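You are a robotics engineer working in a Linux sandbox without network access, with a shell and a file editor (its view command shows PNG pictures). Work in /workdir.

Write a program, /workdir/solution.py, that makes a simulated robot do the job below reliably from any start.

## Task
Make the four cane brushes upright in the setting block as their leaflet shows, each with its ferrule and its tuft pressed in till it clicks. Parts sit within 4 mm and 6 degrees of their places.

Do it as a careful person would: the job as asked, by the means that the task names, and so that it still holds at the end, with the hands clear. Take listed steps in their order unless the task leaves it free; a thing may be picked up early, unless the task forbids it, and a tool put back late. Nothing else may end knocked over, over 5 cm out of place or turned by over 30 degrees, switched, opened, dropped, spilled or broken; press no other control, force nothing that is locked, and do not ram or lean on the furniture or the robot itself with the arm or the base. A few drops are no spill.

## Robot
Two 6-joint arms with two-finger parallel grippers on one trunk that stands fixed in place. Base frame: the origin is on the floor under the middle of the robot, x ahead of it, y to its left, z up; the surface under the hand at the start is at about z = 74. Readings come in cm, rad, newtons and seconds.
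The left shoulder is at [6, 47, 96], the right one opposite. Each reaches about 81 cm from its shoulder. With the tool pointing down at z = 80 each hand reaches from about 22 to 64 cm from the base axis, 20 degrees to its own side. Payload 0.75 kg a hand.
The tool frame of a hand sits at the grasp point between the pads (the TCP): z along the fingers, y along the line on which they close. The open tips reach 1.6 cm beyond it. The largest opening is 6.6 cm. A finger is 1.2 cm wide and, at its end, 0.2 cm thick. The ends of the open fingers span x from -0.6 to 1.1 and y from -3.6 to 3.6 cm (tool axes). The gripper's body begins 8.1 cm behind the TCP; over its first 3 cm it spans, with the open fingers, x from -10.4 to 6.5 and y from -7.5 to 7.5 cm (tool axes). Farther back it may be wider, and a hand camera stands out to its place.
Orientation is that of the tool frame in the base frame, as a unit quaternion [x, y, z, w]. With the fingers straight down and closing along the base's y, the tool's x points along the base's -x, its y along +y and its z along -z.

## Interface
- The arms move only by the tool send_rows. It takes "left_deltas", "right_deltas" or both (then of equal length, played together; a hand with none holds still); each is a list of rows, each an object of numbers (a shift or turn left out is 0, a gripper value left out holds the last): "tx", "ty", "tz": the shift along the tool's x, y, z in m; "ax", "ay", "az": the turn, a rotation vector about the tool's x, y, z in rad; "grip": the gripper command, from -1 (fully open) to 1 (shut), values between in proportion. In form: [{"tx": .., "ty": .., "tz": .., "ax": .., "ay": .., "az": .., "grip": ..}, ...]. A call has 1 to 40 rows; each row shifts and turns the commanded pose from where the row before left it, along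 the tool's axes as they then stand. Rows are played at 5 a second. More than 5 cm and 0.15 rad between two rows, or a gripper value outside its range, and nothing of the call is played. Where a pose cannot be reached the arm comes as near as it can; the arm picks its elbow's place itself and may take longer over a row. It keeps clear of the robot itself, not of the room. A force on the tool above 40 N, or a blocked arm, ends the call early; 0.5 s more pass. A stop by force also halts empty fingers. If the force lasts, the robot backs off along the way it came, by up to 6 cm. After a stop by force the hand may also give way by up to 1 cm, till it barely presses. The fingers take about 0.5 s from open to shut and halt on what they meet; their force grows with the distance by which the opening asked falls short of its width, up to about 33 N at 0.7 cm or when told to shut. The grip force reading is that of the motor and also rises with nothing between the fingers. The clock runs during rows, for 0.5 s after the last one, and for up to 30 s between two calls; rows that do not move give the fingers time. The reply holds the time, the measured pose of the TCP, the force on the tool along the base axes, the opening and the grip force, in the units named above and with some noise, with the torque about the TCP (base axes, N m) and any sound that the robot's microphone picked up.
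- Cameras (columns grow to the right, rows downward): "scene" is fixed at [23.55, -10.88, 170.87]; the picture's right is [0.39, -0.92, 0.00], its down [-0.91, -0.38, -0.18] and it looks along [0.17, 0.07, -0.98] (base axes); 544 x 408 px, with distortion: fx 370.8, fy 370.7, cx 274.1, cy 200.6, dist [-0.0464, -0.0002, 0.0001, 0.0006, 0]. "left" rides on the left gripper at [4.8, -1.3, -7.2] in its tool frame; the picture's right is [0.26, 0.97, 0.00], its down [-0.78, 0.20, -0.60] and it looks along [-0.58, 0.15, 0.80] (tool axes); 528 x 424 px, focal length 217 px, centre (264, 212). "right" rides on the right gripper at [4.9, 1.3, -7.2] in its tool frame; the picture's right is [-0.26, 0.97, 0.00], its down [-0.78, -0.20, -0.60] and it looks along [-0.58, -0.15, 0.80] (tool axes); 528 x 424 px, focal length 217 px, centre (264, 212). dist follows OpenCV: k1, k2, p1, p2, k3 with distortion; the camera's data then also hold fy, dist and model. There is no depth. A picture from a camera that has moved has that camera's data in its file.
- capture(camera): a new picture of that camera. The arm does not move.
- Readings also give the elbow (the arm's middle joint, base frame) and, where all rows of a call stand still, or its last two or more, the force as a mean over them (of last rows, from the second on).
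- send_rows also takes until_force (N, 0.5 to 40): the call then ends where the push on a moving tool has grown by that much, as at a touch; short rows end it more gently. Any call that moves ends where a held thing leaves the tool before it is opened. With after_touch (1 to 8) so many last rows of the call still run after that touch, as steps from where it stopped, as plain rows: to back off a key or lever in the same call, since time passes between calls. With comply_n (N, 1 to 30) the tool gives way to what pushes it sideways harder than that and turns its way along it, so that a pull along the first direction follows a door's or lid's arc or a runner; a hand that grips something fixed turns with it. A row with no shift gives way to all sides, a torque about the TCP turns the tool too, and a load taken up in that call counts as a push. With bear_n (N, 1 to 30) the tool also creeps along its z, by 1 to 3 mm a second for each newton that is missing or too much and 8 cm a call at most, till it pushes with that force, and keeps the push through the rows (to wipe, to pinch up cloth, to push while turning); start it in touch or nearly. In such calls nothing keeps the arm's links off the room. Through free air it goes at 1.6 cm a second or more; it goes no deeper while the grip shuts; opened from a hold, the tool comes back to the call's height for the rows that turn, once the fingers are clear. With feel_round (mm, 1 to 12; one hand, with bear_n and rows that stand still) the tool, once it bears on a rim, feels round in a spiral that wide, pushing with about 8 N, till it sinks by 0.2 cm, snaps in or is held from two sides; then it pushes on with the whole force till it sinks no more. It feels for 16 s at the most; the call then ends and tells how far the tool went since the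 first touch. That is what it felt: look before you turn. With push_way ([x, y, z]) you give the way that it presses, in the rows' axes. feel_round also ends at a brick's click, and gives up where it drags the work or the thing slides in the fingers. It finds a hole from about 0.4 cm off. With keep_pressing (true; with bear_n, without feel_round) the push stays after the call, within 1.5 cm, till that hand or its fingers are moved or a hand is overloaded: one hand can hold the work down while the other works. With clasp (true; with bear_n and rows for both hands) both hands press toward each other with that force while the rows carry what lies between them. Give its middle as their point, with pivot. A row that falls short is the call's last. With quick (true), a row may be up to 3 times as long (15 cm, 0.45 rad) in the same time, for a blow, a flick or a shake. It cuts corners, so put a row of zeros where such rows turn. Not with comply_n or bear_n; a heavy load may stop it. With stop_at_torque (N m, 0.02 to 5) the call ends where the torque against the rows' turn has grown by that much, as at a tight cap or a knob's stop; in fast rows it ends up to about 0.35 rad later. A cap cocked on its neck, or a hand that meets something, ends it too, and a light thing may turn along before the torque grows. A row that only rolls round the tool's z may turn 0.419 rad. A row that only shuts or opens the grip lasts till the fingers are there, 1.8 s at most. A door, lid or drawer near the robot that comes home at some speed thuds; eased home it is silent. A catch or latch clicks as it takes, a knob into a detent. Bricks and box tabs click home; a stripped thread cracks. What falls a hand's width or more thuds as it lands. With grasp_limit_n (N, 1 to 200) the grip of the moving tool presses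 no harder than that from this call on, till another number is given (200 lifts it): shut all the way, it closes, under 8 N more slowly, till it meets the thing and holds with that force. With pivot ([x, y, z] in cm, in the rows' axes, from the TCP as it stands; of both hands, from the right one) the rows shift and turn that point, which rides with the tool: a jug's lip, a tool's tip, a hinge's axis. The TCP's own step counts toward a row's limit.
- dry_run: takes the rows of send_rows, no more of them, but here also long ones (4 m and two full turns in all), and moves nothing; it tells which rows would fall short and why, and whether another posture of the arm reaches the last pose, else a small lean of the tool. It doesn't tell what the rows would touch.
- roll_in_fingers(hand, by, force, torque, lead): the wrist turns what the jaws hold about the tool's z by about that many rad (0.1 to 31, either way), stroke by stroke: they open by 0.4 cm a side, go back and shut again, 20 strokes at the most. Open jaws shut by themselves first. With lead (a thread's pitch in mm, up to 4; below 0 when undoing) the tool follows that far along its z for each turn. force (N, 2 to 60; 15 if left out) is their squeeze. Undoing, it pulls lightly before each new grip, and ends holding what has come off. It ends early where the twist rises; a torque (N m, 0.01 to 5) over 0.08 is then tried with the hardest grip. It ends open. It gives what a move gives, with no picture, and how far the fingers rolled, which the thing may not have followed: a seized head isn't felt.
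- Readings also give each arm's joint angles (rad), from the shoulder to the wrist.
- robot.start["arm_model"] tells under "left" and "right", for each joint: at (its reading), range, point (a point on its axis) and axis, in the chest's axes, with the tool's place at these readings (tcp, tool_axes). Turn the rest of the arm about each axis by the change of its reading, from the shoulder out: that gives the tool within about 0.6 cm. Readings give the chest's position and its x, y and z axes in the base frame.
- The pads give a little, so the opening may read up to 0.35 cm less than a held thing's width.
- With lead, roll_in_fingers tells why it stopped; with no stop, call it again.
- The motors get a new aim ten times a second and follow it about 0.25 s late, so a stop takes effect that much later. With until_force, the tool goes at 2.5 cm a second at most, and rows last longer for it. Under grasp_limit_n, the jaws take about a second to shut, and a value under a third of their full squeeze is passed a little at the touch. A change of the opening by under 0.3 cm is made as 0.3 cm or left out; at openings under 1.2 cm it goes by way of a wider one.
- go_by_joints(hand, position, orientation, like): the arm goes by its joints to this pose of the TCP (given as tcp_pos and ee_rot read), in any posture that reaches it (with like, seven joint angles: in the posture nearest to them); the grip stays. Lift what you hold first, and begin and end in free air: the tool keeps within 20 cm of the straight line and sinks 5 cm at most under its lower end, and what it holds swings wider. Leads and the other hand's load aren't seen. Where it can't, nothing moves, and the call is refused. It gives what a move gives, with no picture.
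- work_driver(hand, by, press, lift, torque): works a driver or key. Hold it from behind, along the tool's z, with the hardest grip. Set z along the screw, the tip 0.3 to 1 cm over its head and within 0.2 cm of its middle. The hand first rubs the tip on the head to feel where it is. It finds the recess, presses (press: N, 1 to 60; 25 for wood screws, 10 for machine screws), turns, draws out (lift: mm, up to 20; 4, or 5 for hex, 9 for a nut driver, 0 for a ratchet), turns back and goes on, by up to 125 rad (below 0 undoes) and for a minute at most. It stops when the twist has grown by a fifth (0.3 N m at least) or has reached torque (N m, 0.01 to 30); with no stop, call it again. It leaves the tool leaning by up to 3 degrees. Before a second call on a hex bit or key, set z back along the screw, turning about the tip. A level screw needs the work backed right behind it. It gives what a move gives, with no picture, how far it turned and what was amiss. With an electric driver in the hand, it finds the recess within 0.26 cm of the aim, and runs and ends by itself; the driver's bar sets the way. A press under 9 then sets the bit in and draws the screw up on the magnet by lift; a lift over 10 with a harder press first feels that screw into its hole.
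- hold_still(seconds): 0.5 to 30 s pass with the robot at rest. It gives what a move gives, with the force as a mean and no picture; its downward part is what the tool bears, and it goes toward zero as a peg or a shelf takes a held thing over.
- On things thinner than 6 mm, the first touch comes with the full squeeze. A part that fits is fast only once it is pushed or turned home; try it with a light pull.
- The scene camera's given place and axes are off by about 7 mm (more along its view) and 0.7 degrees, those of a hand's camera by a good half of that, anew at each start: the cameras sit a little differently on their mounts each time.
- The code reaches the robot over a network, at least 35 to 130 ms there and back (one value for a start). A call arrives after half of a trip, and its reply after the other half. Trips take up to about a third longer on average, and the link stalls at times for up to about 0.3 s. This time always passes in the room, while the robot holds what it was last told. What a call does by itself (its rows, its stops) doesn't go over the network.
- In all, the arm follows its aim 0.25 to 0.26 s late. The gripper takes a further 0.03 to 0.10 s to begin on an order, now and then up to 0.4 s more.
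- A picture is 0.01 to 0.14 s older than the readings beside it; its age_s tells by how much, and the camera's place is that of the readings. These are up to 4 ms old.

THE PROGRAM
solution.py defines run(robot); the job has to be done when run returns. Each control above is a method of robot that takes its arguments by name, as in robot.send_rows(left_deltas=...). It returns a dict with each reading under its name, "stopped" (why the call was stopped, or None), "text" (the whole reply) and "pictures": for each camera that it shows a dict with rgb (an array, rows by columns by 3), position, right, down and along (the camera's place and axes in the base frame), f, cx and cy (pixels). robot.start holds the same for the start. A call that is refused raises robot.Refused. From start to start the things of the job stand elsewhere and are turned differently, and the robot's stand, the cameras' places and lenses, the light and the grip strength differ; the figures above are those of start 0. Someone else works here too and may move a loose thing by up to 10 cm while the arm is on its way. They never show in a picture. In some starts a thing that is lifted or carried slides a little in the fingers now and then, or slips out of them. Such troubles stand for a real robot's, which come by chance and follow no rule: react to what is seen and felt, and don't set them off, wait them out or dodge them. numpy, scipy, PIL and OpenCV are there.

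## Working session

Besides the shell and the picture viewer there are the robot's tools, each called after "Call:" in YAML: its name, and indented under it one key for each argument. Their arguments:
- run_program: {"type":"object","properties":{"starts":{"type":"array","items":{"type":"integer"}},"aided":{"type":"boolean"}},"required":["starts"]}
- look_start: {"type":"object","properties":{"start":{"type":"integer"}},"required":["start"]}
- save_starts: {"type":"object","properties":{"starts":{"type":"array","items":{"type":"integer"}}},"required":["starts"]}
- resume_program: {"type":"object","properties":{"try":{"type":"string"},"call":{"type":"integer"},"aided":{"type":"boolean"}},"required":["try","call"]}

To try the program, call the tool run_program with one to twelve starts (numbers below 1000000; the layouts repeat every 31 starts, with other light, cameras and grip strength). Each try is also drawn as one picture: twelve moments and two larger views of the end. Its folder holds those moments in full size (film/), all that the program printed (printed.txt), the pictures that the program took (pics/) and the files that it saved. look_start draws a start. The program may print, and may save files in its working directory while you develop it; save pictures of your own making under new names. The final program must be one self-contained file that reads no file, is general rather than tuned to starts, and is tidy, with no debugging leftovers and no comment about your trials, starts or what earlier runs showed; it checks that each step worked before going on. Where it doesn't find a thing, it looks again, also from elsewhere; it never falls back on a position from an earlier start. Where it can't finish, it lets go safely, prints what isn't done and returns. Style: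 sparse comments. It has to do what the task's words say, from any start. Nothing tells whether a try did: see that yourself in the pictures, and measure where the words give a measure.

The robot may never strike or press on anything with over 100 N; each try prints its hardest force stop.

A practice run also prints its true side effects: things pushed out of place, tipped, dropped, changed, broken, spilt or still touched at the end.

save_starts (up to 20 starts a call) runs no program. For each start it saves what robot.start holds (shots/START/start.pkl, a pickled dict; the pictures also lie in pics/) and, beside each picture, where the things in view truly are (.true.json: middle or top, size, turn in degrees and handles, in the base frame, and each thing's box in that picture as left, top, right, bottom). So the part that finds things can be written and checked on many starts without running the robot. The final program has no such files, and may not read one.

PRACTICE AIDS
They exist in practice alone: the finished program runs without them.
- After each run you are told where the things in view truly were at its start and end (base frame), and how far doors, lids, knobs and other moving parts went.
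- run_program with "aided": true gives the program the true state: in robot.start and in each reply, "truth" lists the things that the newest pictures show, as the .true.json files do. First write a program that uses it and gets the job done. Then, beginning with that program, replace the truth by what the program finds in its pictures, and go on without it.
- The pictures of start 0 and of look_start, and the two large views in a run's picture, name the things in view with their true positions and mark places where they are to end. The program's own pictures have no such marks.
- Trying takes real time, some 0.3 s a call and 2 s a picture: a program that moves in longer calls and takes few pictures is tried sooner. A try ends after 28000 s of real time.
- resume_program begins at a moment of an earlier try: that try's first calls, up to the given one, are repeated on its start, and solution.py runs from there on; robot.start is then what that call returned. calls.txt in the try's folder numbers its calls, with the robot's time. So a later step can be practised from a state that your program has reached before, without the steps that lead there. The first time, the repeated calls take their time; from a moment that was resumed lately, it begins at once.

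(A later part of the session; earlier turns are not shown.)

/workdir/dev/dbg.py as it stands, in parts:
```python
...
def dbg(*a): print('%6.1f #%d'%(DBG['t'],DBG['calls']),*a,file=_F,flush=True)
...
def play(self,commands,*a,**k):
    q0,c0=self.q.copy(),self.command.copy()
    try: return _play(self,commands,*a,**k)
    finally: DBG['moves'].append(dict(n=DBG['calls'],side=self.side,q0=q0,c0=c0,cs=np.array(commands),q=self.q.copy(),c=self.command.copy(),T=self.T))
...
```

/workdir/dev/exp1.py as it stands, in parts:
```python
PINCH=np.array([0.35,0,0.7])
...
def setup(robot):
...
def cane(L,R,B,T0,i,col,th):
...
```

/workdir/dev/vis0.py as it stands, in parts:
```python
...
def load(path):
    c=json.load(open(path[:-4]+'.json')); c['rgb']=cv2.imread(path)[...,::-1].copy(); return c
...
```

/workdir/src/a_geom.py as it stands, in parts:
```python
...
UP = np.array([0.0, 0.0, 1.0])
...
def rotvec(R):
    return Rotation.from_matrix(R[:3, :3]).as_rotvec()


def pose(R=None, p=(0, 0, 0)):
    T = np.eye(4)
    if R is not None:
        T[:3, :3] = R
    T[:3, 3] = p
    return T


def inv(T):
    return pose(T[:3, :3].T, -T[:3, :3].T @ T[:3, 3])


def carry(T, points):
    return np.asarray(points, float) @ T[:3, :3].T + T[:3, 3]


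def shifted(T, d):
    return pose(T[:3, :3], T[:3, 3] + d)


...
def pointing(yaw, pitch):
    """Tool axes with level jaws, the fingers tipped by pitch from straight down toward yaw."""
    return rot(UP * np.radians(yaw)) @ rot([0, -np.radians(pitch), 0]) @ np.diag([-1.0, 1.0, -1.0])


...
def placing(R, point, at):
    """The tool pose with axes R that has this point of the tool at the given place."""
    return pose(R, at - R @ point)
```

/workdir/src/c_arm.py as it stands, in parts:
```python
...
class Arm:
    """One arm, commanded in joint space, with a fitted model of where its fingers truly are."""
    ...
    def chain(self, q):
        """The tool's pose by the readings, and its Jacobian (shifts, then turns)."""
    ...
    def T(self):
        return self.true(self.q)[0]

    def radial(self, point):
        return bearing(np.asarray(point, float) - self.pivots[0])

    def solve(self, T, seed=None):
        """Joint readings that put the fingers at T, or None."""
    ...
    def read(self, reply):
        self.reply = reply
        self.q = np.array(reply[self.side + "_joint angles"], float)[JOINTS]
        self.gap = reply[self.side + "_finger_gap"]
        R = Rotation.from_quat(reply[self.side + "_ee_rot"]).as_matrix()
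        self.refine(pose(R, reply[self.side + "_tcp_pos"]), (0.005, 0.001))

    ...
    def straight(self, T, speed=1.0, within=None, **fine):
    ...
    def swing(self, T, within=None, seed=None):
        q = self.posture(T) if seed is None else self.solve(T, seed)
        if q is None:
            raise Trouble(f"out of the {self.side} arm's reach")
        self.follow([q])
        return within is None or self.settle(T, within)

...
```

```bash
cd /workdir && python3 - <<'E'
import pickle,numpy as np
exec(open('src/a_geom.py').read()+open('src/b_vision.py').read()+open('src/c_arm.py').read())
np.set_printoptions(precision=0,suppress=True,linewidth=200,formatter={'float':lambda x:'%4.0f'%x})
D=pickle.load(open([p for p in __import__('glob').glob('runs/005*/D.pkl')][0],'rb'))
import glob
n=int(glob.glob('runs/005*')[0].split('start')[1])
class Rb: start=pickle.load(open('shots/%d/start.pkl'%n,'rb'))
A=Arm(Rb,'right')
def ik(T,q):
    q=q.copy()
    for _ in range(20):
        at,J=A.chain(q); q+=np.linalg.solve(J,np.r_[T[:3,3]-at[:3,3],rotvec(T@inv(at))])
    return q
A.read(D[0][2]); c0=ik(pose(D[0][1],D[0][0]),A.q); q0=A.q.copy()
for p,R0,r,c in D:
    A.read(r); cq=ik(pose(R0,p),A.q); T=A.chain(A.q)[0]
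    print('cmd',(cq-c0)*1000,'q',(A.q-q0)*1000,'lag',(cq-A.q)*1000,'p',(p-D[0][0])*10,'err',(T[:3,3]-p)*10)
E
```

```text
cmd [   0    0    0    0    0    0] q [   0    0    0    0    0    0] lag [   3   -3   21  -11  -16    5] p [   0    0    0] err [   2    1    5]
cmd [   0   -3   -1    0    4   -0] q [   0    4    1   -1   -0   -0] lag [   2  -10   19  -10  -11    5] p [   0    0    2] err [   2    1   -0]
cmd [   0   -6   -3    0    9   -0] q [   1    3    1   -1    5    0] lag [   2  -12   18  -10  -12    5] p [   0    0    4] err [   1    1   -3]
cmd [   0   -9   -4    0   13   -0] q [   1    3    2   -0    7    0] lag [   2  -15   16  -10  -10    4] p [   0    0    6] err [   1    0   -5]
cmd [   0  -12   -6    0   17   -0] q [   1    4    0   -0   12    0] lag [   2  -19   16  -10  -10    4] p [   0    0    8] err [   0   -0   -8]
cmd [   0  -14   -7    1   22   -1] q [   1    4    0   -0   12    0] lag [   2  -22   14  -10   -6    4] p [   0    0   10] err [   0   -0  -10]
cmd [   0  -17   -9    1   26   -1] q [   1    3    2   -0   17    1] lag [   1  -23   11   -9   -6    4] p [   0    0   12] err [  -1   -0  -12]
cmd [   0  -20  -10    1   30   -1] q [   1    3    1   -0   23    0] lag [   2  -26   10  -10   -8    4] p [   0    0   14] err [  -1   -1  -15]
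cmd [   0  -17   -9    1   26   -1] q [   1    3    1   -0   23    1] lag [   2  -23   11  -10  -13    3] p [   0    0   12] err [  -1   -1  -13]
cmd [   0  -14   -7    1   22   -1] q [   1    3    1   -1   17    1] lag [   1  -21   13   -9  -12    4] p [   0    0   10] err [  -1   -0  -10]
cmd [   0  -12   -6    0   17   -0] q [   1    2    2   -0   13    1] lag [   1  -17   14  -10  -12    3] p [   0    0    8] err [  -0   -0   -8]
cmd [   0   -9   -4    0   13   -0] q [   1    2    3   -1   11    1] lag [   1  -14   14   -9  -13    3] p [   0    0    6] err [  -0    0   -5]
cmd [   0   -6   -3    0    9   -0] q [   2    2    4   -1    5    1] lag [   1  -11   15  -10  -12    4] p [   0    0    4] err [   0    1   -3]
cmd [   0   -3   -1    0    4   -0] q [   2    2    4   -1    3    1] lag [   1   -8   16  -10  -15    4] p [   0    0    2] err [   0    1   -1]
cmd [  -0   -0    0    0    0   -0] q [   2    3    5   -1   -3    1] lag [   1   -6   17  -10  -13    3] p [   0    0    0] err [   1    1    1]
cmd [  -0    3    1   -0   -4    0] q [   2    3    8   -1   -8    2] lag [   1   -4   15  -10  -12    4] p [   0    0   -2] err [   1    1    2]
cmd [  -0    6    2   -0   -8    0] q [   2    4   10   -0  -12    2] lag [   1   -1   14  -10  -12    4] p [   0    0   -4] err [   1    1    4]
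cmd [  -0    9    4   -0  -13    0] q [   2    6   11   -1  -17    1] lag [   1    0   14  -10  -12    4] p [   0    0   -6] err [   1    1    5]
cmd [  -0   12    5   -0  -17    1] q [   2    9   12   -1  -21    1] lag [   1   -0   14  -10  -12    4] p [   0    0   -8] err [   1    1    4]
cmd [  -0   15    6   -1  -21    1] q [   2   12   12   -0  -25    1] lag [   1    0   15  -11  -12    4] p [   0    0  -10] err [   1    2    5]
cmd [  -0   18    7   -1  -25    1] q [   2   14   16   -0  -30    1] lag [   1    2   12  -11  -11    4] p [   0    0  -12] err [   1    2    5]
cmd [  -0   22    7   -1  -29    1] q [   2   16   17   -0  -33    1] lag [   1    2   12  -11  -11    4] p [   0    0  -14] err [   1    2    5]
cmd [  -0   18    7   -1  -25    1] q [   2   17   18   -0  -33    2] lag [   1   -2   10  -11   -7    4] p [   0    0  -12] err [   1    1    2]
cmd [  -0   15    6   -1  -21    1] q [   2   16   20   -1  -30    1] lag [   0   -4    7  -10   -7    5] p [   0    0  -10] err [  -0    1   -1]
cmd [  -0   12    5   -0  -17    1] q [   2   16   19   -0  -28    1] lag [   0   -7    7  -11   -4    5] p [   0    0   -8] err [  -0    1   -3]
cmd [  -0    9    4   -0  -13    0] q [   2   16   20   -1  -22    1] lag [   0  -10    5  -10   -7    4] p [   0    0   -6] err [  -1    0   -6]
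cmd [  -0    6    2   -0   -8    0] q [   2   16   19   -0  -17    2] lag [   0  -14    5  -10   -7    4] p [   0    0   -4] err [  -2   -0   -8]
cmd [  -0    3    1   -0   -4    0] q [   2   16   18   -1  -10    1] lag [   0  -16    4  -10  -10    4] p [   0    0   -2] err [  -2   -1  -11]
cmd [  -0    0   -0    0    0   -0] q [   3   16   19   -0   -9    1] lag [  -0  -19    3  -10   -7    4] p [   0    0    0] err [  -3   -1  -13]
cmd [   4    0   -0   -5    0    7] q [   3   16   18   -2   -7    3] lag [   3  -19    4  -13   -8    8] p [  -1    2    0] err [  -1   -2  -12]
cmd [   7    0   -1   -9    0   13] q [   5   16   17   -5   -7    8] lag [   5  -19    4  -15   -8   11] p [  -2    3    0] err [  -1   -3  -12]
cmd [  11    0   -1  -14    1   20] q [  10   16   17  -10   -5   15] lag [   3  -18    4  -14  -10   10] p [  -4    5    0] err [  -2   -2  -12]
cmd [  14    1   -1  -18    1   27] q [  14   15   18  -16   -5   24] lag [   3  -18    3  -13  -10    7] p [  -5    6    0] err [  -2   -2  -12]
cmd [  18    1   -2  -23    1   33] q [  17   16   16  -20   -6   30] lag [   4  -19    4  -13   -8    8] p [  -6    8    0] err [  -1   -2  -12]
cmd [  22    1   -2  -27    2   40] q [  22   16   15  -27   -6   39] lag [   2  -18    4  -11   -8    6] p [  -7   10    0] err [  -2   -2  -12]
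cmd [  25    1   -3  -32    2   47] q [  24   16   15  -30   -7   44] lag [   3  -18    3  -12   -7    8] p [  -8   11    0] err [  -1   -2  -12]
cmd [  22    1   -2  -27    2   40] q [  24   16   15  -30   -6   44] lag [  -0  -18    4   -8   -8    1] p [  -7   10    0] err [  -2   -1  -12]
cmd [  18    1   -2  -23    1   33] q [  24   16   15  -26   -6   43] lag [  -4  -18    5   -8   -9   -4] p [  -6    8    0] err [  -4    1  -11]
cmd [  14    1   -1  -18    1   27] q [  24   15   15  -21   -6   36] lag [  -7  -18    5   -8   -9   -5] p [  -5    6    0] err [  -5    3  -11]
cmd [  11    0   -1  -14    1   20] q [  19   15   16  -17   -5   30] lag [  -6  -17    5   -7  -10   -5] p [  -4    5    0] err [  -5    2  -11]
cmd [   7    0   -1   -9    0   13] q [  16   15   15  -11   -4   24] lag [  -6  -18    6   -8  -11   -6] p [  -2    3    0] err [  -5    3  -11]
cmd [   4    0   -0   -5    0    7] q [  12   14   15   -6   -3   16] lag [  -6  -17    6   -9  -13   -5] p [  -1    2    0] err [  -5    3  -11]
cmd [  -0   -0    0    0   -0   -0] q [   9   14   15   -3   -4   10] lag [  -6  -17    7   -8  -12   -5] p [   0    0    0] err [  -5    3  -10]
cmd [  -4   -0    0    5   -0   -7] q [   5   14   15    2   -3    3] lag [  -6  -17    7   -8  -13   -5] p [   1   -2    0] err [  -5    2  -11]
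cmd [  -7   -0    0    9   -0  -13] q [   1   14   14    6   -4   -4] lag [  -6  -18    8   -8  -12   -4] p [   2   -3    0] err [  -4    3  -10]
cmd [ -11   -0    0   14   -0  -20] q [  -2   14   14   12   -4  -10] lag [  -6  -18    8   -9  -12   -5] p [   4   -5    0] err [  -4    3  -10]
cmd [ -14   -0    0   18   -0  -27] q [  -6   14   13   17   -5  -17] lag [  -6  -18    9   -9  -11   -4] p [   5   -6    0] err [  -4    3  -10]
cmd [ -18   -0    0   23   -0  -34] q [  -9   14   14   20   -5  -23] lag [  -7  -17    8   -8  -11   -6] p [   6   -8    0] err [  -5    3  -10]
cmd [ -22   -0    0   27   -0  -40] q [ -13   14   14   25   -5  -31] lag [  -6  -17    8   -9  -11   -4] p [   7  -10    0] err [  -4    3  -10]
cmd [ -25    0   -0   32    0  -47] q [ -16   14   13   29   -5  -36] lag [  -7  -17    8   -7  -10   -6] p [   8  -11    0] err [  -5    4   -9]
cmd [ -22   -0    0   27   -0  -40] q [ -16   14   13   28   -5  -35] lag [  -4  -17    9  -11  -10   -1] p [   7  -10    0] err [  -3    2   -9]
cmd [ -18   -0    0   23   -0  -34] q [ -16   13   13   25   -5  -36] lag [   0  -17    9  -13  -11    7] p [   6   -8    0] err [  -2    0   -9]
cmd [ -14   -0    0   18   -0  -27] q [ -15   13   14   21   -6  -30] lag [   3  -17    8  -14  -10    8] p [   5   -6    0] err [  -1   -2   -9]
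cmd [ -11   -0    0   14   -0  -20] q [ -12   13   14   17   -6  -24] lag [   4  -17    8  -14  -10    9] p [   4   -5    0] err [  -0   -2   -9]
cmd [  -7   -0    0    9   -0  -13] q [  -9   13   14   13   -5  -18] lag [   4  -16    8  -15  -10    9] p [   2   -3    0] err [  -1   -2   -9]
cmd [  -4   -0    0    5   -0   -7] q [  -5   13   13    7   -6   -9] lag [   4  -17    8  -13  -10    7] p [   1   -2    0] err [  -0   -2   -9]
cmd [  -0   -0    0    0   -0   -0] q [  -0   13   14    1   -6   -2] lag [   3  -16    8  -12  -10    7] p [   0    0    0] err [  -1   -2   -9]
cmd [  -0    8  -17    0    8   -0] q [  -0   13    8    2   -1   -2] lag [   3   -8   -3  -12   -6    6] p [   2    1    0] err [  -2   -2   -7]
cmd [  -0   17  -33    1   16   -1] q [  -0   15   -9    1    7   -1] lag [   3   -1   -3  -11   -6    5] p [   3    2    0] err [  -1   -2   -3]
cmd [  -0   26  -50    1   25   -1] q [   0   27  -34    1   19   -1] lag [   2   -4    5  -11  -10    5] p [   5    4    0] err [  -0   -1   -2]
cmd [  -0   35  -68    1   33   -1] q [   0   35  -47    1   26   -1] lag [   2   -4    0  -10   -8    4] p [   6    5    0] err [  -1   -1   -3]
cmd [  -0   44  -86    1   42   -2] q [   0   44  -63    1   32   -1] lag [   2   -3   -2  -10   -6    4] p [   8    6    0] err [  -1   -1   -3]
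cmd [  -0   53 -104    1   51   -2] q [   0   51  -79    1   40   -1] lag [   2   -1   -4  -10   -4    4] p [  10    7    0] err [  -1   -1   -3]
cmd [  -0   63 -123    2   60   -2] q [   0   60  -96    1   50   -1] lag [   2   -0   -6  -10   -5    3] p [  11    8    0] err [  -2   -2   -3]
cmd [  -0   53 -104    1   51   -2] q [   0   62  -99    1   50   -1] lag [   2  -11   16  -10  -15    4] p [  10    7    0] err [   0    0   -3]
cmd [  -0   44  -86    1   42   -2] q [   1   62  -81    1   37   -0] lag [   2  -21   17  -10  -11    4] p [   8    6    0] err [  -0   -0   -9]
cmd [  -0   35  -68    1   33   -1] q [   1   62  -63    1   28   -0] lag [   2  -30   17  -11  -10    4] p [   6    5    0] err [  -1   -1  -15]
cmd [  -0   26  -50    1   25   -1] q [   1   60  -50    1   22   -0] lag [   2  -38   21  -11  -13    4] p [   5    4    0] err [  -1   -1  -19]
cmd [  -0   17  -33    1   16   -1] q [   1   49  -29    1   11   -0] lag [   2  -35   17  -11  -10    5] p [   3    2    0] err [  -1   -1  -18]
cmd [  -0    8  -17    0    8   -0] q [   1   42  -17    1    7   -0] lag [   2  -37   22  -11  -15    5] p [   2    1    0] err [  -1   -1  -18]
cmd [   0   -0    0    0   -0    0] q [   1   36   -7    1    2   -0] lag [   2  -39   28  -12  -17    5] p [   0    0    0] err [  -0   -0  -17]
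cmd [   0   -8   16   -0   -8    0] q [   1   25   15    1   -9   -0] lag [   2  -37   23  -12  -15    6] p [  -2   -1    0] err [  -1   -0  -18]
cmd [   0  -16   32   -1  -16    1] q [   1   16   33    1  -18    0] lag [   1  -36   21  -12  -14    5] p [  -3   -2    0] err [  -1   -0  -17]
cmd [   0  -24   48   -1  -23    1] q [   1    6   56    1  -30    0] lag [   2  -33   14  -12   -9    6] p [  -5   -4    0] err [  -2   -1  -18]
cmd [   0  -32   63   -1  -31    1] q [   2   -0   65   -1  -34    1] lag [   1  -35   20  -11  -12    5] p [  -6   -5    0] err [  -1   -0  -17]
cmd [   0  -40   78   -1  -38    2] q [   2   -7   76   -0  -38    1] lag [   1  -36   23  -11  -16    6] p [  -8   -6    0] err [  -1   -0  -17]
cmd [   0  -48   93   -2  -45    2] q [   1  -14   91   -1  -46    1] lag [   1  -37   24  -11  -15    6] p [ -10   -7    0] err [  -0   -0  -17]
cmd [   0  -55  108   -2  -53    2] q [   1  -24  110   -1  -55    1] lag [   1  -34   20  -12  -14    6] p [ -11   -8    0] err [  -1   -0  -17]
cmd [   0  -48   93   -2  -45    2] q [   1  -24  110   -0  -53    1] lag [   1  -26    5  -12   -9    6] p [ -10   -7    0] err [  -3   -2  -17]
cmd [   0  -40   78   -1  -38    2] q [   2  -24  105   -0  -49    1] lag [   1  -19   -6  -11   -4    5] p [  -8   -6    0] err [  -4   -2  -15]
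cmd [   0  -32   63   -1  -31    1] q [   2  -25   85   -0  -37    2] lag [   1  -11   -0  -11   -9    5] p [  -6   -5    0] err [  -2   -1   -9]
cmd [   0  -24   48   -1  -23    1] q [   2  -26   71   -1  -31    1] lag [   1   -2   -2  -11   -8    5] p [  -5   -4    0] err [  -2   -1   -3]
cmd [   0  -16   32   -1  -16    1] q [   2  -19   55   -0  -24    1] lag [   1   -0   -2  -11   -7    5] p [  -3   -2    0] err [  -2   -1   -2]
cmd [   0   -8   16   -0   -8    0] q [   2   -9   37   -1  -16    1] lag [   1   -2    1  -10   -8    4] p [  -2   -1    0] err [  -1   -0   -2]
cmd [   0   -0    0   -0   -0    0] q [   2   -2   22   -0   -7    1] lag [   0   -1   -1  -10   -8    4] p [   0    0    0] err [  -2   -0   -2]
```

```bash
cd /workdir && python3 - <<'E'
import pickle,numpy as np,glob
exec(open('src/a_geom.py').read()+open('src/b_vision.py').read()+open('src/c_arm.py').read())
np.set_printoptions(precision=2,suppress=True,linewidth=200)
D=pickle.load(open(glob.glob('runs/005*/D.pkl')[0],'rb'))
n=int(glob.glob('runs/005*')[0].split('start')[1])
class Rb: start=pickle.load(open('shots/%d/start.pkl'%n,'rb'))
A=Arm(Rb,'right')
def ik(T,q):
    q=q.copy()
    for _ in range(20):
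        at,J=A.chain(q); q+=np.linalg.solve(J,np.r_[T[:3,3]-at[:3,3],rotvec(T@inv(at))])
    return q
X=[];Y=[]
for p,R0,r,c in D:
    A.read(r); cq=ik(pose(R0,p),A.q); T,J=A.chain(A.q); J=J.copy(); J[:3]/=100
    X.append(cq-A.q); Y.append(J.T@np.r_[r['right_ft_force'],r['right_torque']])
X=np.array(X);Y=np.array(Y)
for j in range(6):
    k=np.polyfit(X[:,j],Y[:,j],1); print(j,'kp',-k[0],'zero lag',-k[1]/k[0]*1000,'res',np.std(Y[:,j]-np.polyval(k,X[:,j])),'range',Y[:,j].min(),Y[:,j].max())
D=pickle.load(open('runs/off/dbg.pkl','rb'))
Rb.start=D['start']; A=Arm(Rb,'right'); X=[];Y=[]
for m in D['moves']:
    if m['side']=='right':
        r=D['log'][m['n']-1][2]; T,J=A.chain(m['q']); J=J.copy(); J[:3]/=100
        X.append(m['c']-m['q']); Y.append(J.T@np.r_[r['right_ft_force'],r['right_torque']]); print(m['n'],(X[-1]*1000).round(),Y[-1])
E
```

```text
0 kp 120.63250376155635 zero lag -1.0042184524193671 res 0.3847089171169884 range -1.3897665584333008 1.075476145282944
1 kp 56.78408973539403 zero lag -9.855505208419524 res 1.1465516205913184 range -3.174690485695364 3.0501899849534926
2 kp 261.2316677402345 zero lag 9.348864688259406 res 1.063008630512054 range -3.631623660818766 3.9472654611213995
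3 kp -29.485309873260725 zero lag -8.457622165180481 res 0.0918540790917372 range -0.2345057176618383 0.21007434557228616
4 kp -286.23398723877614 zero lag -9.878080757815313 res 1.1706244169357856 range -2.7248136416481366 2.682554958614778
5 kp 9.075715764015383 zero lag -0.7585367255014253 res 0.026599246021492752 range -0.10322287611777559 0.08043802815281925
6 [ -0.  -7. -21.   5.  -6. -14.] [-0.66  0.7   3.47 -0.03  2.19  0.11]
7 [ -1.  -9. -17.   5.  -4. -15.] [-0.38  0.56  3.68  0.05  2.36  0.13]
9 [ -6. -13. -10.   5. -16.   4.] [ 0.22  0.1   3.15 -0.01  1.95 -0.03]
10 [ -6. -16.  -7.   5. -14.   3.] [ 0.07  0.32  3.16 -0.07  1.97 -0.07]
12 [  4. -40. -15.   0.   3.   6.] [-0.02  2.43  1.7   0.05  0.26 -0.07]
13 [  4. -40.  -9.   0.  -1.   5.] [-0.06  2.77  2.21  0.08  0.52 -0.07]
15 [ -1. -28. -11.   4.   3.  -7.] [-0.27 -0.09 -3.8   0.28 -2.94  0.1 ]
16 [ -1. -27. -12.   1.   3.  -5.] [-0.5  -0.42 -3.2   0.14 -2.31  0.09]
18 [ -1. -26.  13.   4. -11.  -1.] [-0.6  -0.17 -2.89 -0.27 -1.6  -0.07]
44 [ -5. -18.   2.   7.  -6.  -7.] [ 0.    0.24 -0.02 -0.12 -0.19 -0.11]
45 [  9.  -9. -16.  -8. -12.   7.] [ 0.51 -0.29  2.25  0.01  1.22  0.04]
46 [  4.  -7. -27.   1.   5.   0.] [-0.73  0.67  3.37 -0.22  1.53 -0.05]
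47 [ -8. -34. -16.  -1.  -7.   6.] [-0.33  2.95  2.58 -0.13  1.01 -0.03]
48 [ -7. -36.   0.  -0.   0.   3.] [ 0.44  0.76 -2.76  0.05 -1.45 -0.06]
50 [ -4.  -8. -22. -11.   2.   9.] [0.89 0.53 3.48 0.12 1.86 0.1 ]
51 [  7. -35. -19.  -8.  -6.  12.] [-0.38  2.8   1.47 -0.15  0.48 -0.06]
52 [  9. -38.   3. -11.  -4.  11.] [-0.46  1.44 -2.58  0.02 -1.79  0.02]
53 [ 10. -38.   1. -14. -10.  11.] [-0.93  1.07 -2.48  0.07 -1.56  0.13]
54 [  9. -36.  -2.  -7.  -5.  17.] [-1.28  1.47 -1.97 -0.14 -1.33 -0.04]
56 [  9. -35.  -1.   1. -10.   5.] [-0.76 -0.3  -2.13 -0.1  -1.29 -0.04]
61 [ -4.   5. -51.  -2.  14.   5.] [ 0.41  0.63  3.57  0.04  3.21 -0.05]
62 [ -5. -16.   9.  -1. -16.   5.] [-0.22 -2.29 -1.79 -0.07 -0.71 -0.07]
63 [ -5. -52.   9.  -0. -14.   6.] [-0.56 -2.05 -4.25 -0.07 -2.82 -0.02]
64 [ -6. -47.   3.  -6.  -1.   7.] [ 0.37 -2.54 -5.18 -0.   -3.54 -0.07]
66 [ -6. -11. -15.  -6.  -9.   2.] [0.51 0.04 3.05 0.05 2.56 0.01]
67 [ -6. -42. -12.  -4.  -5.   9.] [ 0.08 -0.42 -0.55 -0.   -0.4  -0.03]
68 [ -5. -47.  -9.   6.  -7.   0.] [-0.04  0.28  0.45 -0.08  0.23 -0.09]
69 [ -5. -47.   2.  -4.  -8.  -0.] [ 0.1  -2.76 -5.18  0.19 -3.32  0.14]
70 [ -4. -47.   3.  -9. -11.   3.] [ 0.83 -0.68 -1.06  0.19 -0.73  0.09]
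71 [ -3. -46.   3. -12. -14.   6.] [-0.3  -2.15 -3.18  0.07 -1.89  0.08]
73 [ -4. -13.   6.   5. -11.  -9.] [ 0.95 -3.05 -1.54  0.17 -0.29  0.04]
74 [ -3. -43.   8.  -1.   1.   1.] [ 0.   -0.85 -1.88  0.01 -1.4   0.02]
75 [ -2. -45.  -1.  -2.  -1.   3.] [-0.06 -2.51 -4.79  0.02 -3.12 -0.02]
76 [  5. -50.   5.   5. -22.  -2.] [-0.45  0.92  1.23 -0.1   0.66 -0.04]
77 [  6. -45.  -3.   1.  -5.  -2.] [-0.24 -2.91 -5.41  0.02 -3.43  0.04]
78 [  4. -14.   2.   2.  -2.  -3.] [-1.35 -2.75 -1.78 -0.17 -0.64 -0.01]
79 [ -5. -41.   8.  10. -18. -10.] [-0.01 -0.1  -0.84 -0.01 -0.52  0.01]
80 [ -4. -19.  10.   4. -13.  -5.] [ 0.36 -3.49 -2.46  0.09 -0.85  0.06]
81 [  4. -41.   8.  -0. -13.   2.] [-0.37 -2.64 -5.01 -0.02 -3.18 -0.01]
82 [  3. -14. -10.   7. -16.  -8.] [ 0.38  0.52  3.62 -0.01  2.85 -0.04]
83 [  3.  -6.  10.   4. -13.  -3.] [-0.97 -5.69 -3.69 -0.05 -1.22  0.05]
84 [ 3.  4.  4. -1. 12.  4.] [-1.08 -5.37 -2.31 -0.14 -0.61 -0.04]
85 [ 3. 17. -6.  6.  7.  4.] [-0.53 -6.73 -1.5  -0.22  0.57 -0.14]
87 [ -0. -24.   6.   1. -16.  -2.] [-0.16 -0.3   0.57 -0.11  0.62 -0.08]
88 [ -0. -24.   6.   1. -16.  -2.] [ 0.02 -0.46  0.48 -0.07  0.46 -0.06]
90 [  0. -42.   2.  -4. -13.   4.] [ 0.21  0.44 -3.16  0.07 -1.99  0.03]
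91 [  1. -41. -22.   0.   2.  -3.] [0.55 3.04 1.94 0.09 0.6  0.05]
92 [  9. -28.  -4.  -5.  10.   9.] [-0.6   0.28 -2.62 -0.23 -1.8  -0.08]
```

```bash
cd /workdir && cat > dev/exp2.py <<'E'
REPLAY=('007_start1',92)
def taus(a):
    J=a.chain(a.q)[1]; return J[:3,:3].T@a.reply[a.side+'_ft_force']/100
def run(robot):
    L,R,B,T0=setup(robot)
    cane(L,R,B,T0,0,'red',47)
    hole=carry(B,[0,9,0]); yaw=R.radial(hole)
    for th in (47,52):
        G=placing(pointing(yaw,th),PINCH,hole+UP*12)
        R.swing(shifted(G,UP*4)); R.straight(G,speed=.3)
        def step(dq,n,tag):
            for i in range(n):
                q0=R.q.copy(); R.play([R.command+np.array(dq)/1000],speed=.12,rest=1)
                dbg(tag,'dq',((R.q-q0)*1000).round(),'lag',((R.command-R.q)*1000).round(),'tau',taus(R).round(1),'dp',((R.T[:3,3]-G[:3,3])*10).round(1))
        dbg(R.q)
        step([0,0,0,0,0,0],2,'rest')
        step([0,3,0,0,0,0],3,'sh+')
        step([0,0,0,0,6,0],3,'wp+')
        step([0,0,0,0,-6,0],4,'wp-')
        step([0,0,0,8,0,-8],2,'ro+')
        step([0,0,0,-8,0,8],3,'ro-')
        step([0,0,-8,0,0,0],5,'el-')
        step([0,0,8,0,0,0],6,'el+')
        step([0,-12,0,0,0,0],4,'sh-')
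        step([0,12,0,0,0,0],4,'sh+')
E
cat src/a_geom.py src/b_vision.py src/c_arm.py dev/exp1.py dev/exp2.py dev/dbg.py > solution.py
```

```text
(no output)
```

Call:
resume_program:
  try: "007_start1"
  call: 92
  aided: true

```text
start 1: the program ran to its end; ended at 202 s after 76 calls; force stops 0; side effects: none; picture: runs/008_start1/film.png
truly, at the start (base frame, cm): red-bound cane middle [54.2, 15.3, 75.5], turned 168.0 degrees; copper ferrule middle [53.2, -8.9, 74.9], turned -62.0 degrees; blue-bound cane middle [45.3, 17.4, 75.5], turned 168.0 degrees; copper ferrule middle [44.2, -1.6, 74.9], turned -86.0 degrees; black-bound cane middle [58.7, 14.3, 75.5], turned 168.0 degrees; copper ferrule middle [43.7, -6.0, 74.9], turned -92.0 degrees; white-bound cane middle [49.7, 16.4, 75.5], turned 168.0 degrees; copper ferrule middle [53.5, -18.0, 74.9], turned -64.0 degrees; flax tuft middle [47.5, -28.2, 79.0], turned -80.0 degrees; iris leaf tuft middle [37.2, -30.1, 79.0], turned -80.0 degrees; pine needle tuft middle [52.6, -27.3, 79.0], turned -80.0 degrees; coconut fibre tuft middle [42.4, -29.1, 79.0], turned -80.0 degrees; tuft holder middle [44.9, -28.7, 75.1], turned -80.0 degrees; black thumb nut middle [45.2, -46.1, 74.8], turned -90.0 degrees; cane rest middle [51.8, 15.9, 74.6], turned -103.0 degrees; black thumb nut middle [50.8, -46.1, 74.8], turned -90.0 degrees
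truly, at the end (base frame, cm): red-bound cane middle [60.7, 1.0, 79.7], turned -69.0 degrees; copper ferrule middle [53.2, -8.9, 74.9], turned -62.0 degrees; blue-bound cane middle [45.3, 17.4, 75.5], turned 168.0 degrees; copper ferrule middle [44.2, -1.6, 74.9], turned -86.0 degrees; black-bound cane middle [58.7, 14.3, 75.5], turned 168.0 degrees; copper ferrule middle [43.7, -6.0, 74.9], turned -92.0 degrees; white-bound cane middle [49.8, 16.4, 75.5], turned 168.0 degrees; flax tuft middle [47.5, -28.2, 79.0], turned -80.0 degrees; iris leaf tuft middle [37.2, -30.1, 79.0], turned -80.0 degrees; pine needle tuft middle [52.6, -27.3, 79.0], turned -80.0 degrees; coconut fibre tuft middle [42.4, -29.1, 79.0], turned -80.0 degrees; cane rest middle [51.8, 15.9, 74.6], turned -103.0 degrees; cane brush leaflet middle [81.2, -12.7, 87.3], turned -99.0 degrees; tuft holder middle [44.9, -28.7, 75.1], turned -80.0 degrees
```

```bash
cd /workdir; grep -n "rest dq" -B1 -A80 runs/008_start1/dbg.txt | cut -d' ' -f2- | cut -c1-170 | head -80
```

```text
117.1 #94 [0.7  0.99 0.74 0.05 0.62 0.02]
118.1 #95 rest dq [-0.  0.  0. -1.  1. -1.] lag [ -5. -13.   0.  -1.  -8.   6.] tau [-0.1 -2.3 -1.2] dp [-0.5 -2.  -9.5]
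119.0 #96 rest dq [ 0. -0.  1.  0.  0.  0.] lag [ -6. -13.  -1.  -1.  -9.   6.] tau [-0.1 -2.2 -1.4] dp [ -0.7  -2.1 -10. ]
120.0 #97 sh+ dq [-0.  3.  3.  0. -6. -0.] lag [ -5. -12.  -3.  -1.  -3.   6.] tau [ 0.3 -3.  -1.8] dp [ -0.6  -2.1 -12.2]
121.0 #98 sh+ dq [-0.  9. -0.  0.  8.  1.] lag [ -5. -18.  -3.  -1. -11.   5.] tau [0.7 0.8 3. ] dp [ -1.8  -3.5 -19.9]
122.0 #99 sh+ dq [-1.  2. -1.  0.  0. -0.] lag [ -4. -17.  -2.  -1. -11.   5.] tau [-0.6  0.4  2.4] dp [ -1.6  -3.8 -20.9]
122.9 #100 wp+ dq [ 1. -0.  1. -1. -8.  1.] lag [ -5. -17.  -4.  -1.   2.   5.] tau [-0.1 -3.1 -2.7] dp [ -1.1  -3.  -20.1]
123.9 #101 wp+ dq [-0.  0. -0. -3. 12.  3.] lag [ -5. -17.  -3.   3.  -4.   2.] tau [ 0.4 -0.6  0.9] dp [ -2.1  -4.6 -22. ]
124.9 #102 wp+ dq [-0.  0.  0. -0. -0. -0.] lag [ -5. -17.  -4.   3.   2.   2.] tau [-0.5 -1.8 -1.7] dp [ -2.1  -4.7 -22.2]
125.9 #103 wp- dq [ 0.  1.  4.  2. -1. -0.] lag [ -5. -18.  -7.   1.  -3.   2.] tau [ 0.1 -2.  -2.7] dp [ -2.7  -4.9 -24.1]
126.8 #104 wp- dq [-0. -0. -0.  0.  7.  0.] lag [ -4. -18.  -7.   1. -16.   2.] tau [1.4 1.9 4.3] dp [ -3.2  -5.7 -25. ]
127.8 #105 wp- dq [ -0.   1.  -1.   1. -10.  -0.] lag [ -4. -19.  -7.  -0. -11.   2.] tau [ 1.1 -0.1  1.1] dp [ -2.1  -4.7 -23.8]
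128.8 #106 wp- dq [-0. -0. -0. -7. -3.  5.] lag [ -4. -19.  -7.   7. -14.  -3.] tau [0.6 1.2 3. ] dp [ -1.1  -5.2 -23.3]
129.8 #107 ro+ dq [  0.   0.  -0.  16. -11.  -8.] lag [ -4. -19.  -6.  -1.  -4.  -3.] tau [0.5 0.3 1.4] dp [ -1.1  -2.8 -21.7]
130.8 #108 ro+ dq [-0. -0.  0.  1.  0. -1.] lag [ -4. -19.  -6.   7.  -4. -10.] tau [-0.1  0.3  1.4] dp [ -1.1  -2.9 -21.8]
131.7 #109 ro- dq [-0.  0. -0. -0. -0. -0.] lag [ -4. -19.  -6.  -1.  -3.  -2.] tau [ 1.5 -0.1  1. ] dp [ -1.   -2.9 -21.9]
132.7 #110 ro- dq [-0.  0. -0.  1.  4. -2.] lag [ -3. -19.  -6. -11.  -8.   9.] tau [0.5 0.6 3.1] dp [ -1.3  -3.4 -22.6]
133.7 #111 ro- dq [  0.   0.   0. -15.  -5.   7.] lag [ -3. -19.  -6.  -3.  -3.  10.] tau [ 0.4 -1.6 -1.6] dp [  0.2  -4.1 -21.9]
134.9 #112 el- dq [-0.  1. -8.  0. -2.  0.] lag [ -3. -20.  -6.  -4.  -0.  10.] tau [ 0.3 -1.5 -1.4] dp [  1.6  -3.  -18.9]
136.0 #113 el- dq [-0. -1. -6.  1.  2.  1.] lag [ -3. -20.  -8.  -5.  -3.   8.] tau [ 0.4 -1.  -0.5] dp [  2.3  -2.4 -16. ]
137.2 #114 el- dq [-0.  0. -5.  0.  2.  3.] lag [ -3. -20. -11.  -5.  -5.   6.] tau [-0.3 -0.6  0.2] dp [  2.9  -2.1 -14. ]
138.4 #115 el- dq [-0.  0. -9. -7.  6.  5.] lag [ -3. -20.  -9.   2. -11.   1.] tau [-0.3  1.7  3.9] dp [  4.2  -2.2 -10.9]
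139.6 #116 el- dq [ -0.  -0. -13.   3.   2.   1.] lag [ -2. -20.  -4.  -1. -13.  -0.] tau [-0.1 -0.7  0.7] dp [ 5.8 -0.8 -5.3]
140.7 #117 el+ dq [  0.   0.  14.  -0. -19.   1.] lag [ -3. -20. -10.  -0.   6.  -1.] tau [ 0.4 -2.1 -2. ] dp [ 5.7 -0.7 -9.1]
141.9 #118 el+ dq [-0. -0.  1.  1.  9. -2.] lag [ -2. -20.  -3.  -2.  -3.   0.] tau [ 0.5 -2.9 -2.5] dp [  4.7  -1.7 -10.8]
143.1 #119 el+ dq [0. 1. 5. 1. 0. 1.] lag [ -2. -21.  -0.  -3.  -4.  -1.] tau [ 0.3 -2.1 -2.5] dp [  3.7  -2.2 -13.5]
144.3 #120 el+ dq [-1.  1. 13.  2. -4. -2.] lag [ -2. -21.  -6.  -4.   0.   1.] tau [-0.5 -1.3 -2.4] dp [  2.4  -3.8 -19.3]
145.4 #121 el+ dq [ 0. -0. 11.  2.  1. -1.] lag [ -2. -21.  -9.  -6.  -1.   2.] tau [ 0.6 -1.1 -1.6] dp [  0.3  -5.  -24.3]
146.6 #122 el+ dq [-0. -1.  3. -1. -1. -1.] lag [ -2. -21.  -4.  -5.  -0.   3.] tau [ 0.7 -2.  -2.4] dp [  0.1  -5.4 -25.1]
148.0 #123 sh- dq [-0.  0. -3. -3. 13. -1.] lag [ -2. -33.  -1.  -1. -14.   4.] tau [-0.   1.6  1.4] dp [ -0.6  -6.8 -26.1]
149.4 #124 sh- dq [ -1.  -2.   5.   4. -11.  -1.] lag [ -1. -43.  -6.  -5.  -3.   5.] tau [ 0.2  0.8 -2.6] dp [  0.1  -6.2 -24.9]
150.7 #125 sh- dq [ 0. -8. -0. -0.  9.  0.] lag [ -1. -46.  -5.  -5. -11.   4.] tau [ 0.3  0.9 -1.5] dp [ -0.3  -6.4 -19.8]
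152.1 #126 sh- dq [ -0. -12.  -1.   4.   2.  -2.] lag [ -1. -46.  -4.  -9. -13.   7.] tau [0.4 3.6 1.8] dp [  0.1  -5.5 -10.9]
153.5 #127 sh+ dq [ -0.  -1.   1. -18. -13.  13.] lag [ -1. -33.  -6.   9.  -0.  -6.] tau [-0.2  0.6 -0.8] dp [ 2.7 -6.1 -9. ]
154.9 #128 sh+ dq [ 0.  1. -3.  2. -0. -0.] lag [ -1. -22.  -3.   7.  -0.  -6.] tau [ 0.1 -2.3 -2.8] dp [ 2.9 -5.5 -8.1]
156.2 #129 sh+ dq [-0.  1.  5.  2. -3.  0.] lag [ -1. -11.  -8.   5.   3.  -6.] tau [ 0.6 -2.8 -1.5] dp [  2.4  -5.8 -10.4]
157.6 #130 sh+ dq [ 0. 18.  2.  5. 14. -2.] lag [ -1. -17.  -9.   0. -11.  -4.] tau [ 0.4 -0.1  2. ] dp [ -1.   -7.7 -26.3]
161.6 #132 [0.71 0.93 0.91 0.06 0.42 0.02]
162.6 #133 rest dq [-0.  0.  2.  1. -2. -1.] lag [ -1.  -2. -21.   1.   4.   0.] tau [ 0.8 -2.4 -2. ] dp [-4.   0.1 -7. ]
163.5 #134 rest dq [-0.  0.  1. -0. -0. -0.] lag [ -1.  -2. -22.   1.   4.   0.] tau [ 0.7 -2.6 -2.1] dp [-4.1  0.  -7.4]
164.5 #135 sh+ dq [-0.  2.  0.  2. -2. -3.] lag [ -1.  -1. -22.  -1.   6.   3.] tau [ 0.5 -2.3 -1.7] dp [-4.2  0.1 -9. ]
165.5 #136 sh+ dq [ 0. 10. -0.  3. 11.  0.] lag [ -1.  -8. -22.  -4.  -4.   3.] tau [0.4 0.6 3.4] dp [ -5.9  -1.  -17.4]
166.5 #137 sh+ dq [ 0.  0. -0. -2. -9.  0.] lag [ -2.  -5. -22.  -2.   4.   3.] tau [ 0.3 -1.8 -0.4] dp [ -5.2  -0.2 -16.3]
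167.4 #138 wp+ dq [-1.  2. -0.  0.  4.  0.] lag [ -1.  -7. -21.  -2.   6.   2.] tau [-0.1 -0.6  1. ] dp [ -5.3  -1.  -17.9]
168.4 #139 wp+ dq [ 0.  5. -4. -1. 18. -0.] lag [ -1. -12. -17.  -1.  -6.   3.] tau [-0.   1.   3.8] dp [ -6.7  -2.  -22.5]
169.4 #140 wp+ dq [-0.  0. -0. -0. -2. -0.] lag [ -1. -12. -17.  -1.   2.   3.] tau [ 0.5 -0.5  1.6] dp [ -6.5  -1.9 -22.4]
170.4 #141 wp- dq [ 0.  0. -1.  0. -0.  0.] lag [ -1. -13. -16.  -1.  -4.   3.] tau [0.5 0.1 2.5] dp [ -6.4  -1.8 -22.4]
171.4 #142 wp- dq [  0.   6. -11.  -2.   1.   0.] lag [ -1. -19.  -5.   1. -11.   2.] tau [ 0.2 -0.6  1.9] dp [ -5.2  -0.7 -22. ]
172.3 #143 wp- dq [ 0.  1. -3. -0. -1. -0.] lag [ -1. -20.  -3.   1. -16.   2.] tau [0.1 0.9 3.9] dp [ -4.8  -0.4 -21.7]
173.3 #144 wp- dq [-1.  0. -1. 16. -9. -9.] lag [ -1. -20.  -2. -15. -14.  12.] tau [ 0.4 -1.1  0.8] dp [ -4.5   1.2 -20.1]
174.3 #145 ro+ dq [ 0.  0. -0.  0. -0. -0.] lag [ -1. -20.  -2.  -7. -14.   4.] tau [ 0.3 -0.4  0.9] dp [ -4.5   1.2 -20.2]
175.3 #146 ro+ dq [-0.  0. -0. -0. -0. -0.] lag [ -1. -21.  -1.   1. -13.  -4.] tau [-0.2 -0.6  0.6] dp [ -4.4   1.2 -20.2]
176.2 #147 ro- dq [ 0.  0. -0.  0. -0. -0.] lag [ -1. -21.  -1.  -7. -13.   4.] tau [-0.2 -1.4  0. ] dp [ -4.4   1.2 -20.3]
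177.2 #148 ro- dq [-0.  0.  0.  1. -2. -1.] lag [ -1. -21.  -2. -16. -11.  13.] tau [1.  0.2 2.4] dp [ -4.2   1.4 -20.1]
178.2 #149 ro- dq [  0.  -1.   1. -28.  -6.  20.] lag [ -1. -20.  -2.   5.  -5.   0.] tau [-0.3 -1.6 -1.4] dp [ -2.2   0.1 -19. ]
179.4 #150 el- dq [-0.  0. -2.  4.  7.  0.] lag [ -1. -21.  -8.   1. -12.   0.] tau [0.8 0.5 3.1] dp [ -2.7  -0.2 -19.5]
180.5 #151 el- dq [  0.   0.  -2.   9. -10.  -6.] lag [ -1. -21. -14.  -8.  -2.   6.] tau [0.8 0.4 1.3] dp [ -2.1   1.5 -17.5]
181.7 #152 el- dq [-0.  0. -9. -7.  5.  1.] lag [ -1. -21. -14.  -1.  -7.   5.] tau [-0.2  0.9  2.4] dp [ -0.8   1.8 -14.6]
182.9 #153 el- dq [ -0.  -0. -15.   8.   8.  -4.] lag [ -0. -21.  -7.  -9. -15.   9.] tau [0.7 1.1 3.7] dp [ 0.5  3.5 -8.9]
184.1 #154 el- dq [  0.   1.  -2. -11.  -8.  11.] lag [ -1. -22. -12.   2.  -7.  -2.] tau [-0.   0.4  2.4] dp [ 2.   3.8 -7.4]
185.2 #155 el+ dq [-0. -0.  1. -0.  0. -0.] lag [ -1. -22.  -5.   2.  -8.  -2.] tau [ 0.1 -0.3  0.6] dp [ 1.9  3.7 -7.4]
186.4 #156 el+ dq [  0.   1.  12.   3. -12.  -1.] lag [ -1. -22.  -8.  -1.   5.  -1.] tau [-0.4 -1.  -2.3] dp [  1.2   3.4 -11. ]
187.6 #157 el+ dq [-0. -1.  3. -0.  6. -0.] lag [ -0. -21.  -3.  -1.  -1.  -0.] tau [ 0.4 -1.1 -2.1] dp [  0.3   2.5 -12.4]
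188.8 #158 el+ dq [-0.  1. 12.  4. -1. -2.] lag [ -0. -22.  -8.  -5.   1.   2.] tau [ 0.7 -1.2 -2.5] dp [ -1.6   0.9 -18.3]
190.0 #159 el+ dq [ 0.  0.  3. -2.  7. -0.] lag [ -0. -22.  -3.  -2.  -6.   2.] tau [ 0.6 -0.7 -0.1] dp [ -2.7  -0.2 -21.1]
191.1 #160 el+ dq [  0.  -1.  17.   0. -13.  -1.] lag [ -0. -21. -13.  -3.   6.   4.] tau [ 0.  -2.1 -3.3] dp [ -4.3  -1.4 -26.2]
192.5 #161 sh- dq [ 0. -0.  0. -3.  9.  1.] lag [ -1. -33. -13.   0.  -3.   3.] tau [-0.5  1.6  0.4] dp [ -5.1  -2.3 -27.6]
193.9 #162 sh- dq [ -0.  -7.   4.   8. -10.  -2.] lag [ -0. -38. -17.  -7.   7.   5.] tau [-0.5  0.9 -3.2] dp [ -4.6  -1.2 -22.6]
195.3 #163 sh- dq [-0. -6. -0. -5. 14. -0.] lag [ -0. -44. -16.  -3.  -8.   5.] tau [-0.2  4.1  2.4] dp [ -5.3  -2.4 -20.4]
196.6 #164 sh- dq [ -0.  -9. -11.   3.   4.  -1.] lag [  0. -48.  -5.  -6. -11.   6.] tau [ 0.6  2.3 -0.1] dp [-3.4 -0.7 -9.9]
198.0 #165 sh+ dq [  0.  -1.   1.   7. -10.  -4.] lag [  0. -35.  -6. -13.  -1.  11.] tau [ 0.1  0.6 -1. ] dp [-2.8  0.5 -7.8]
199.4 #166 sh+ dq [  0.  -0.   0. -15.  -0.   2.] lag [ -0. -22.  -6.   2.  -1.   8.] tau [-0.8 -0.3 -0.9] dp [-2.1 -0.2 -7.6]
200.8 #167 sh+ dq [-0.  1.  1. -2. -1. 16.] lag [ -0. -11.  -7.   4.  -0.  -8.] tau [ 0.  -1.4  0.1] dp [-2.1 -0.5 -8.8]
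202.1 #168 sh+ dq [  0.  17.   0.   9.   8. -13.] lag [ -0. -16.  -7.  -5.  -8.   5.] tau [0.4 0.7 3.1] dp [ -4.5  -1.5 -22.4]
```

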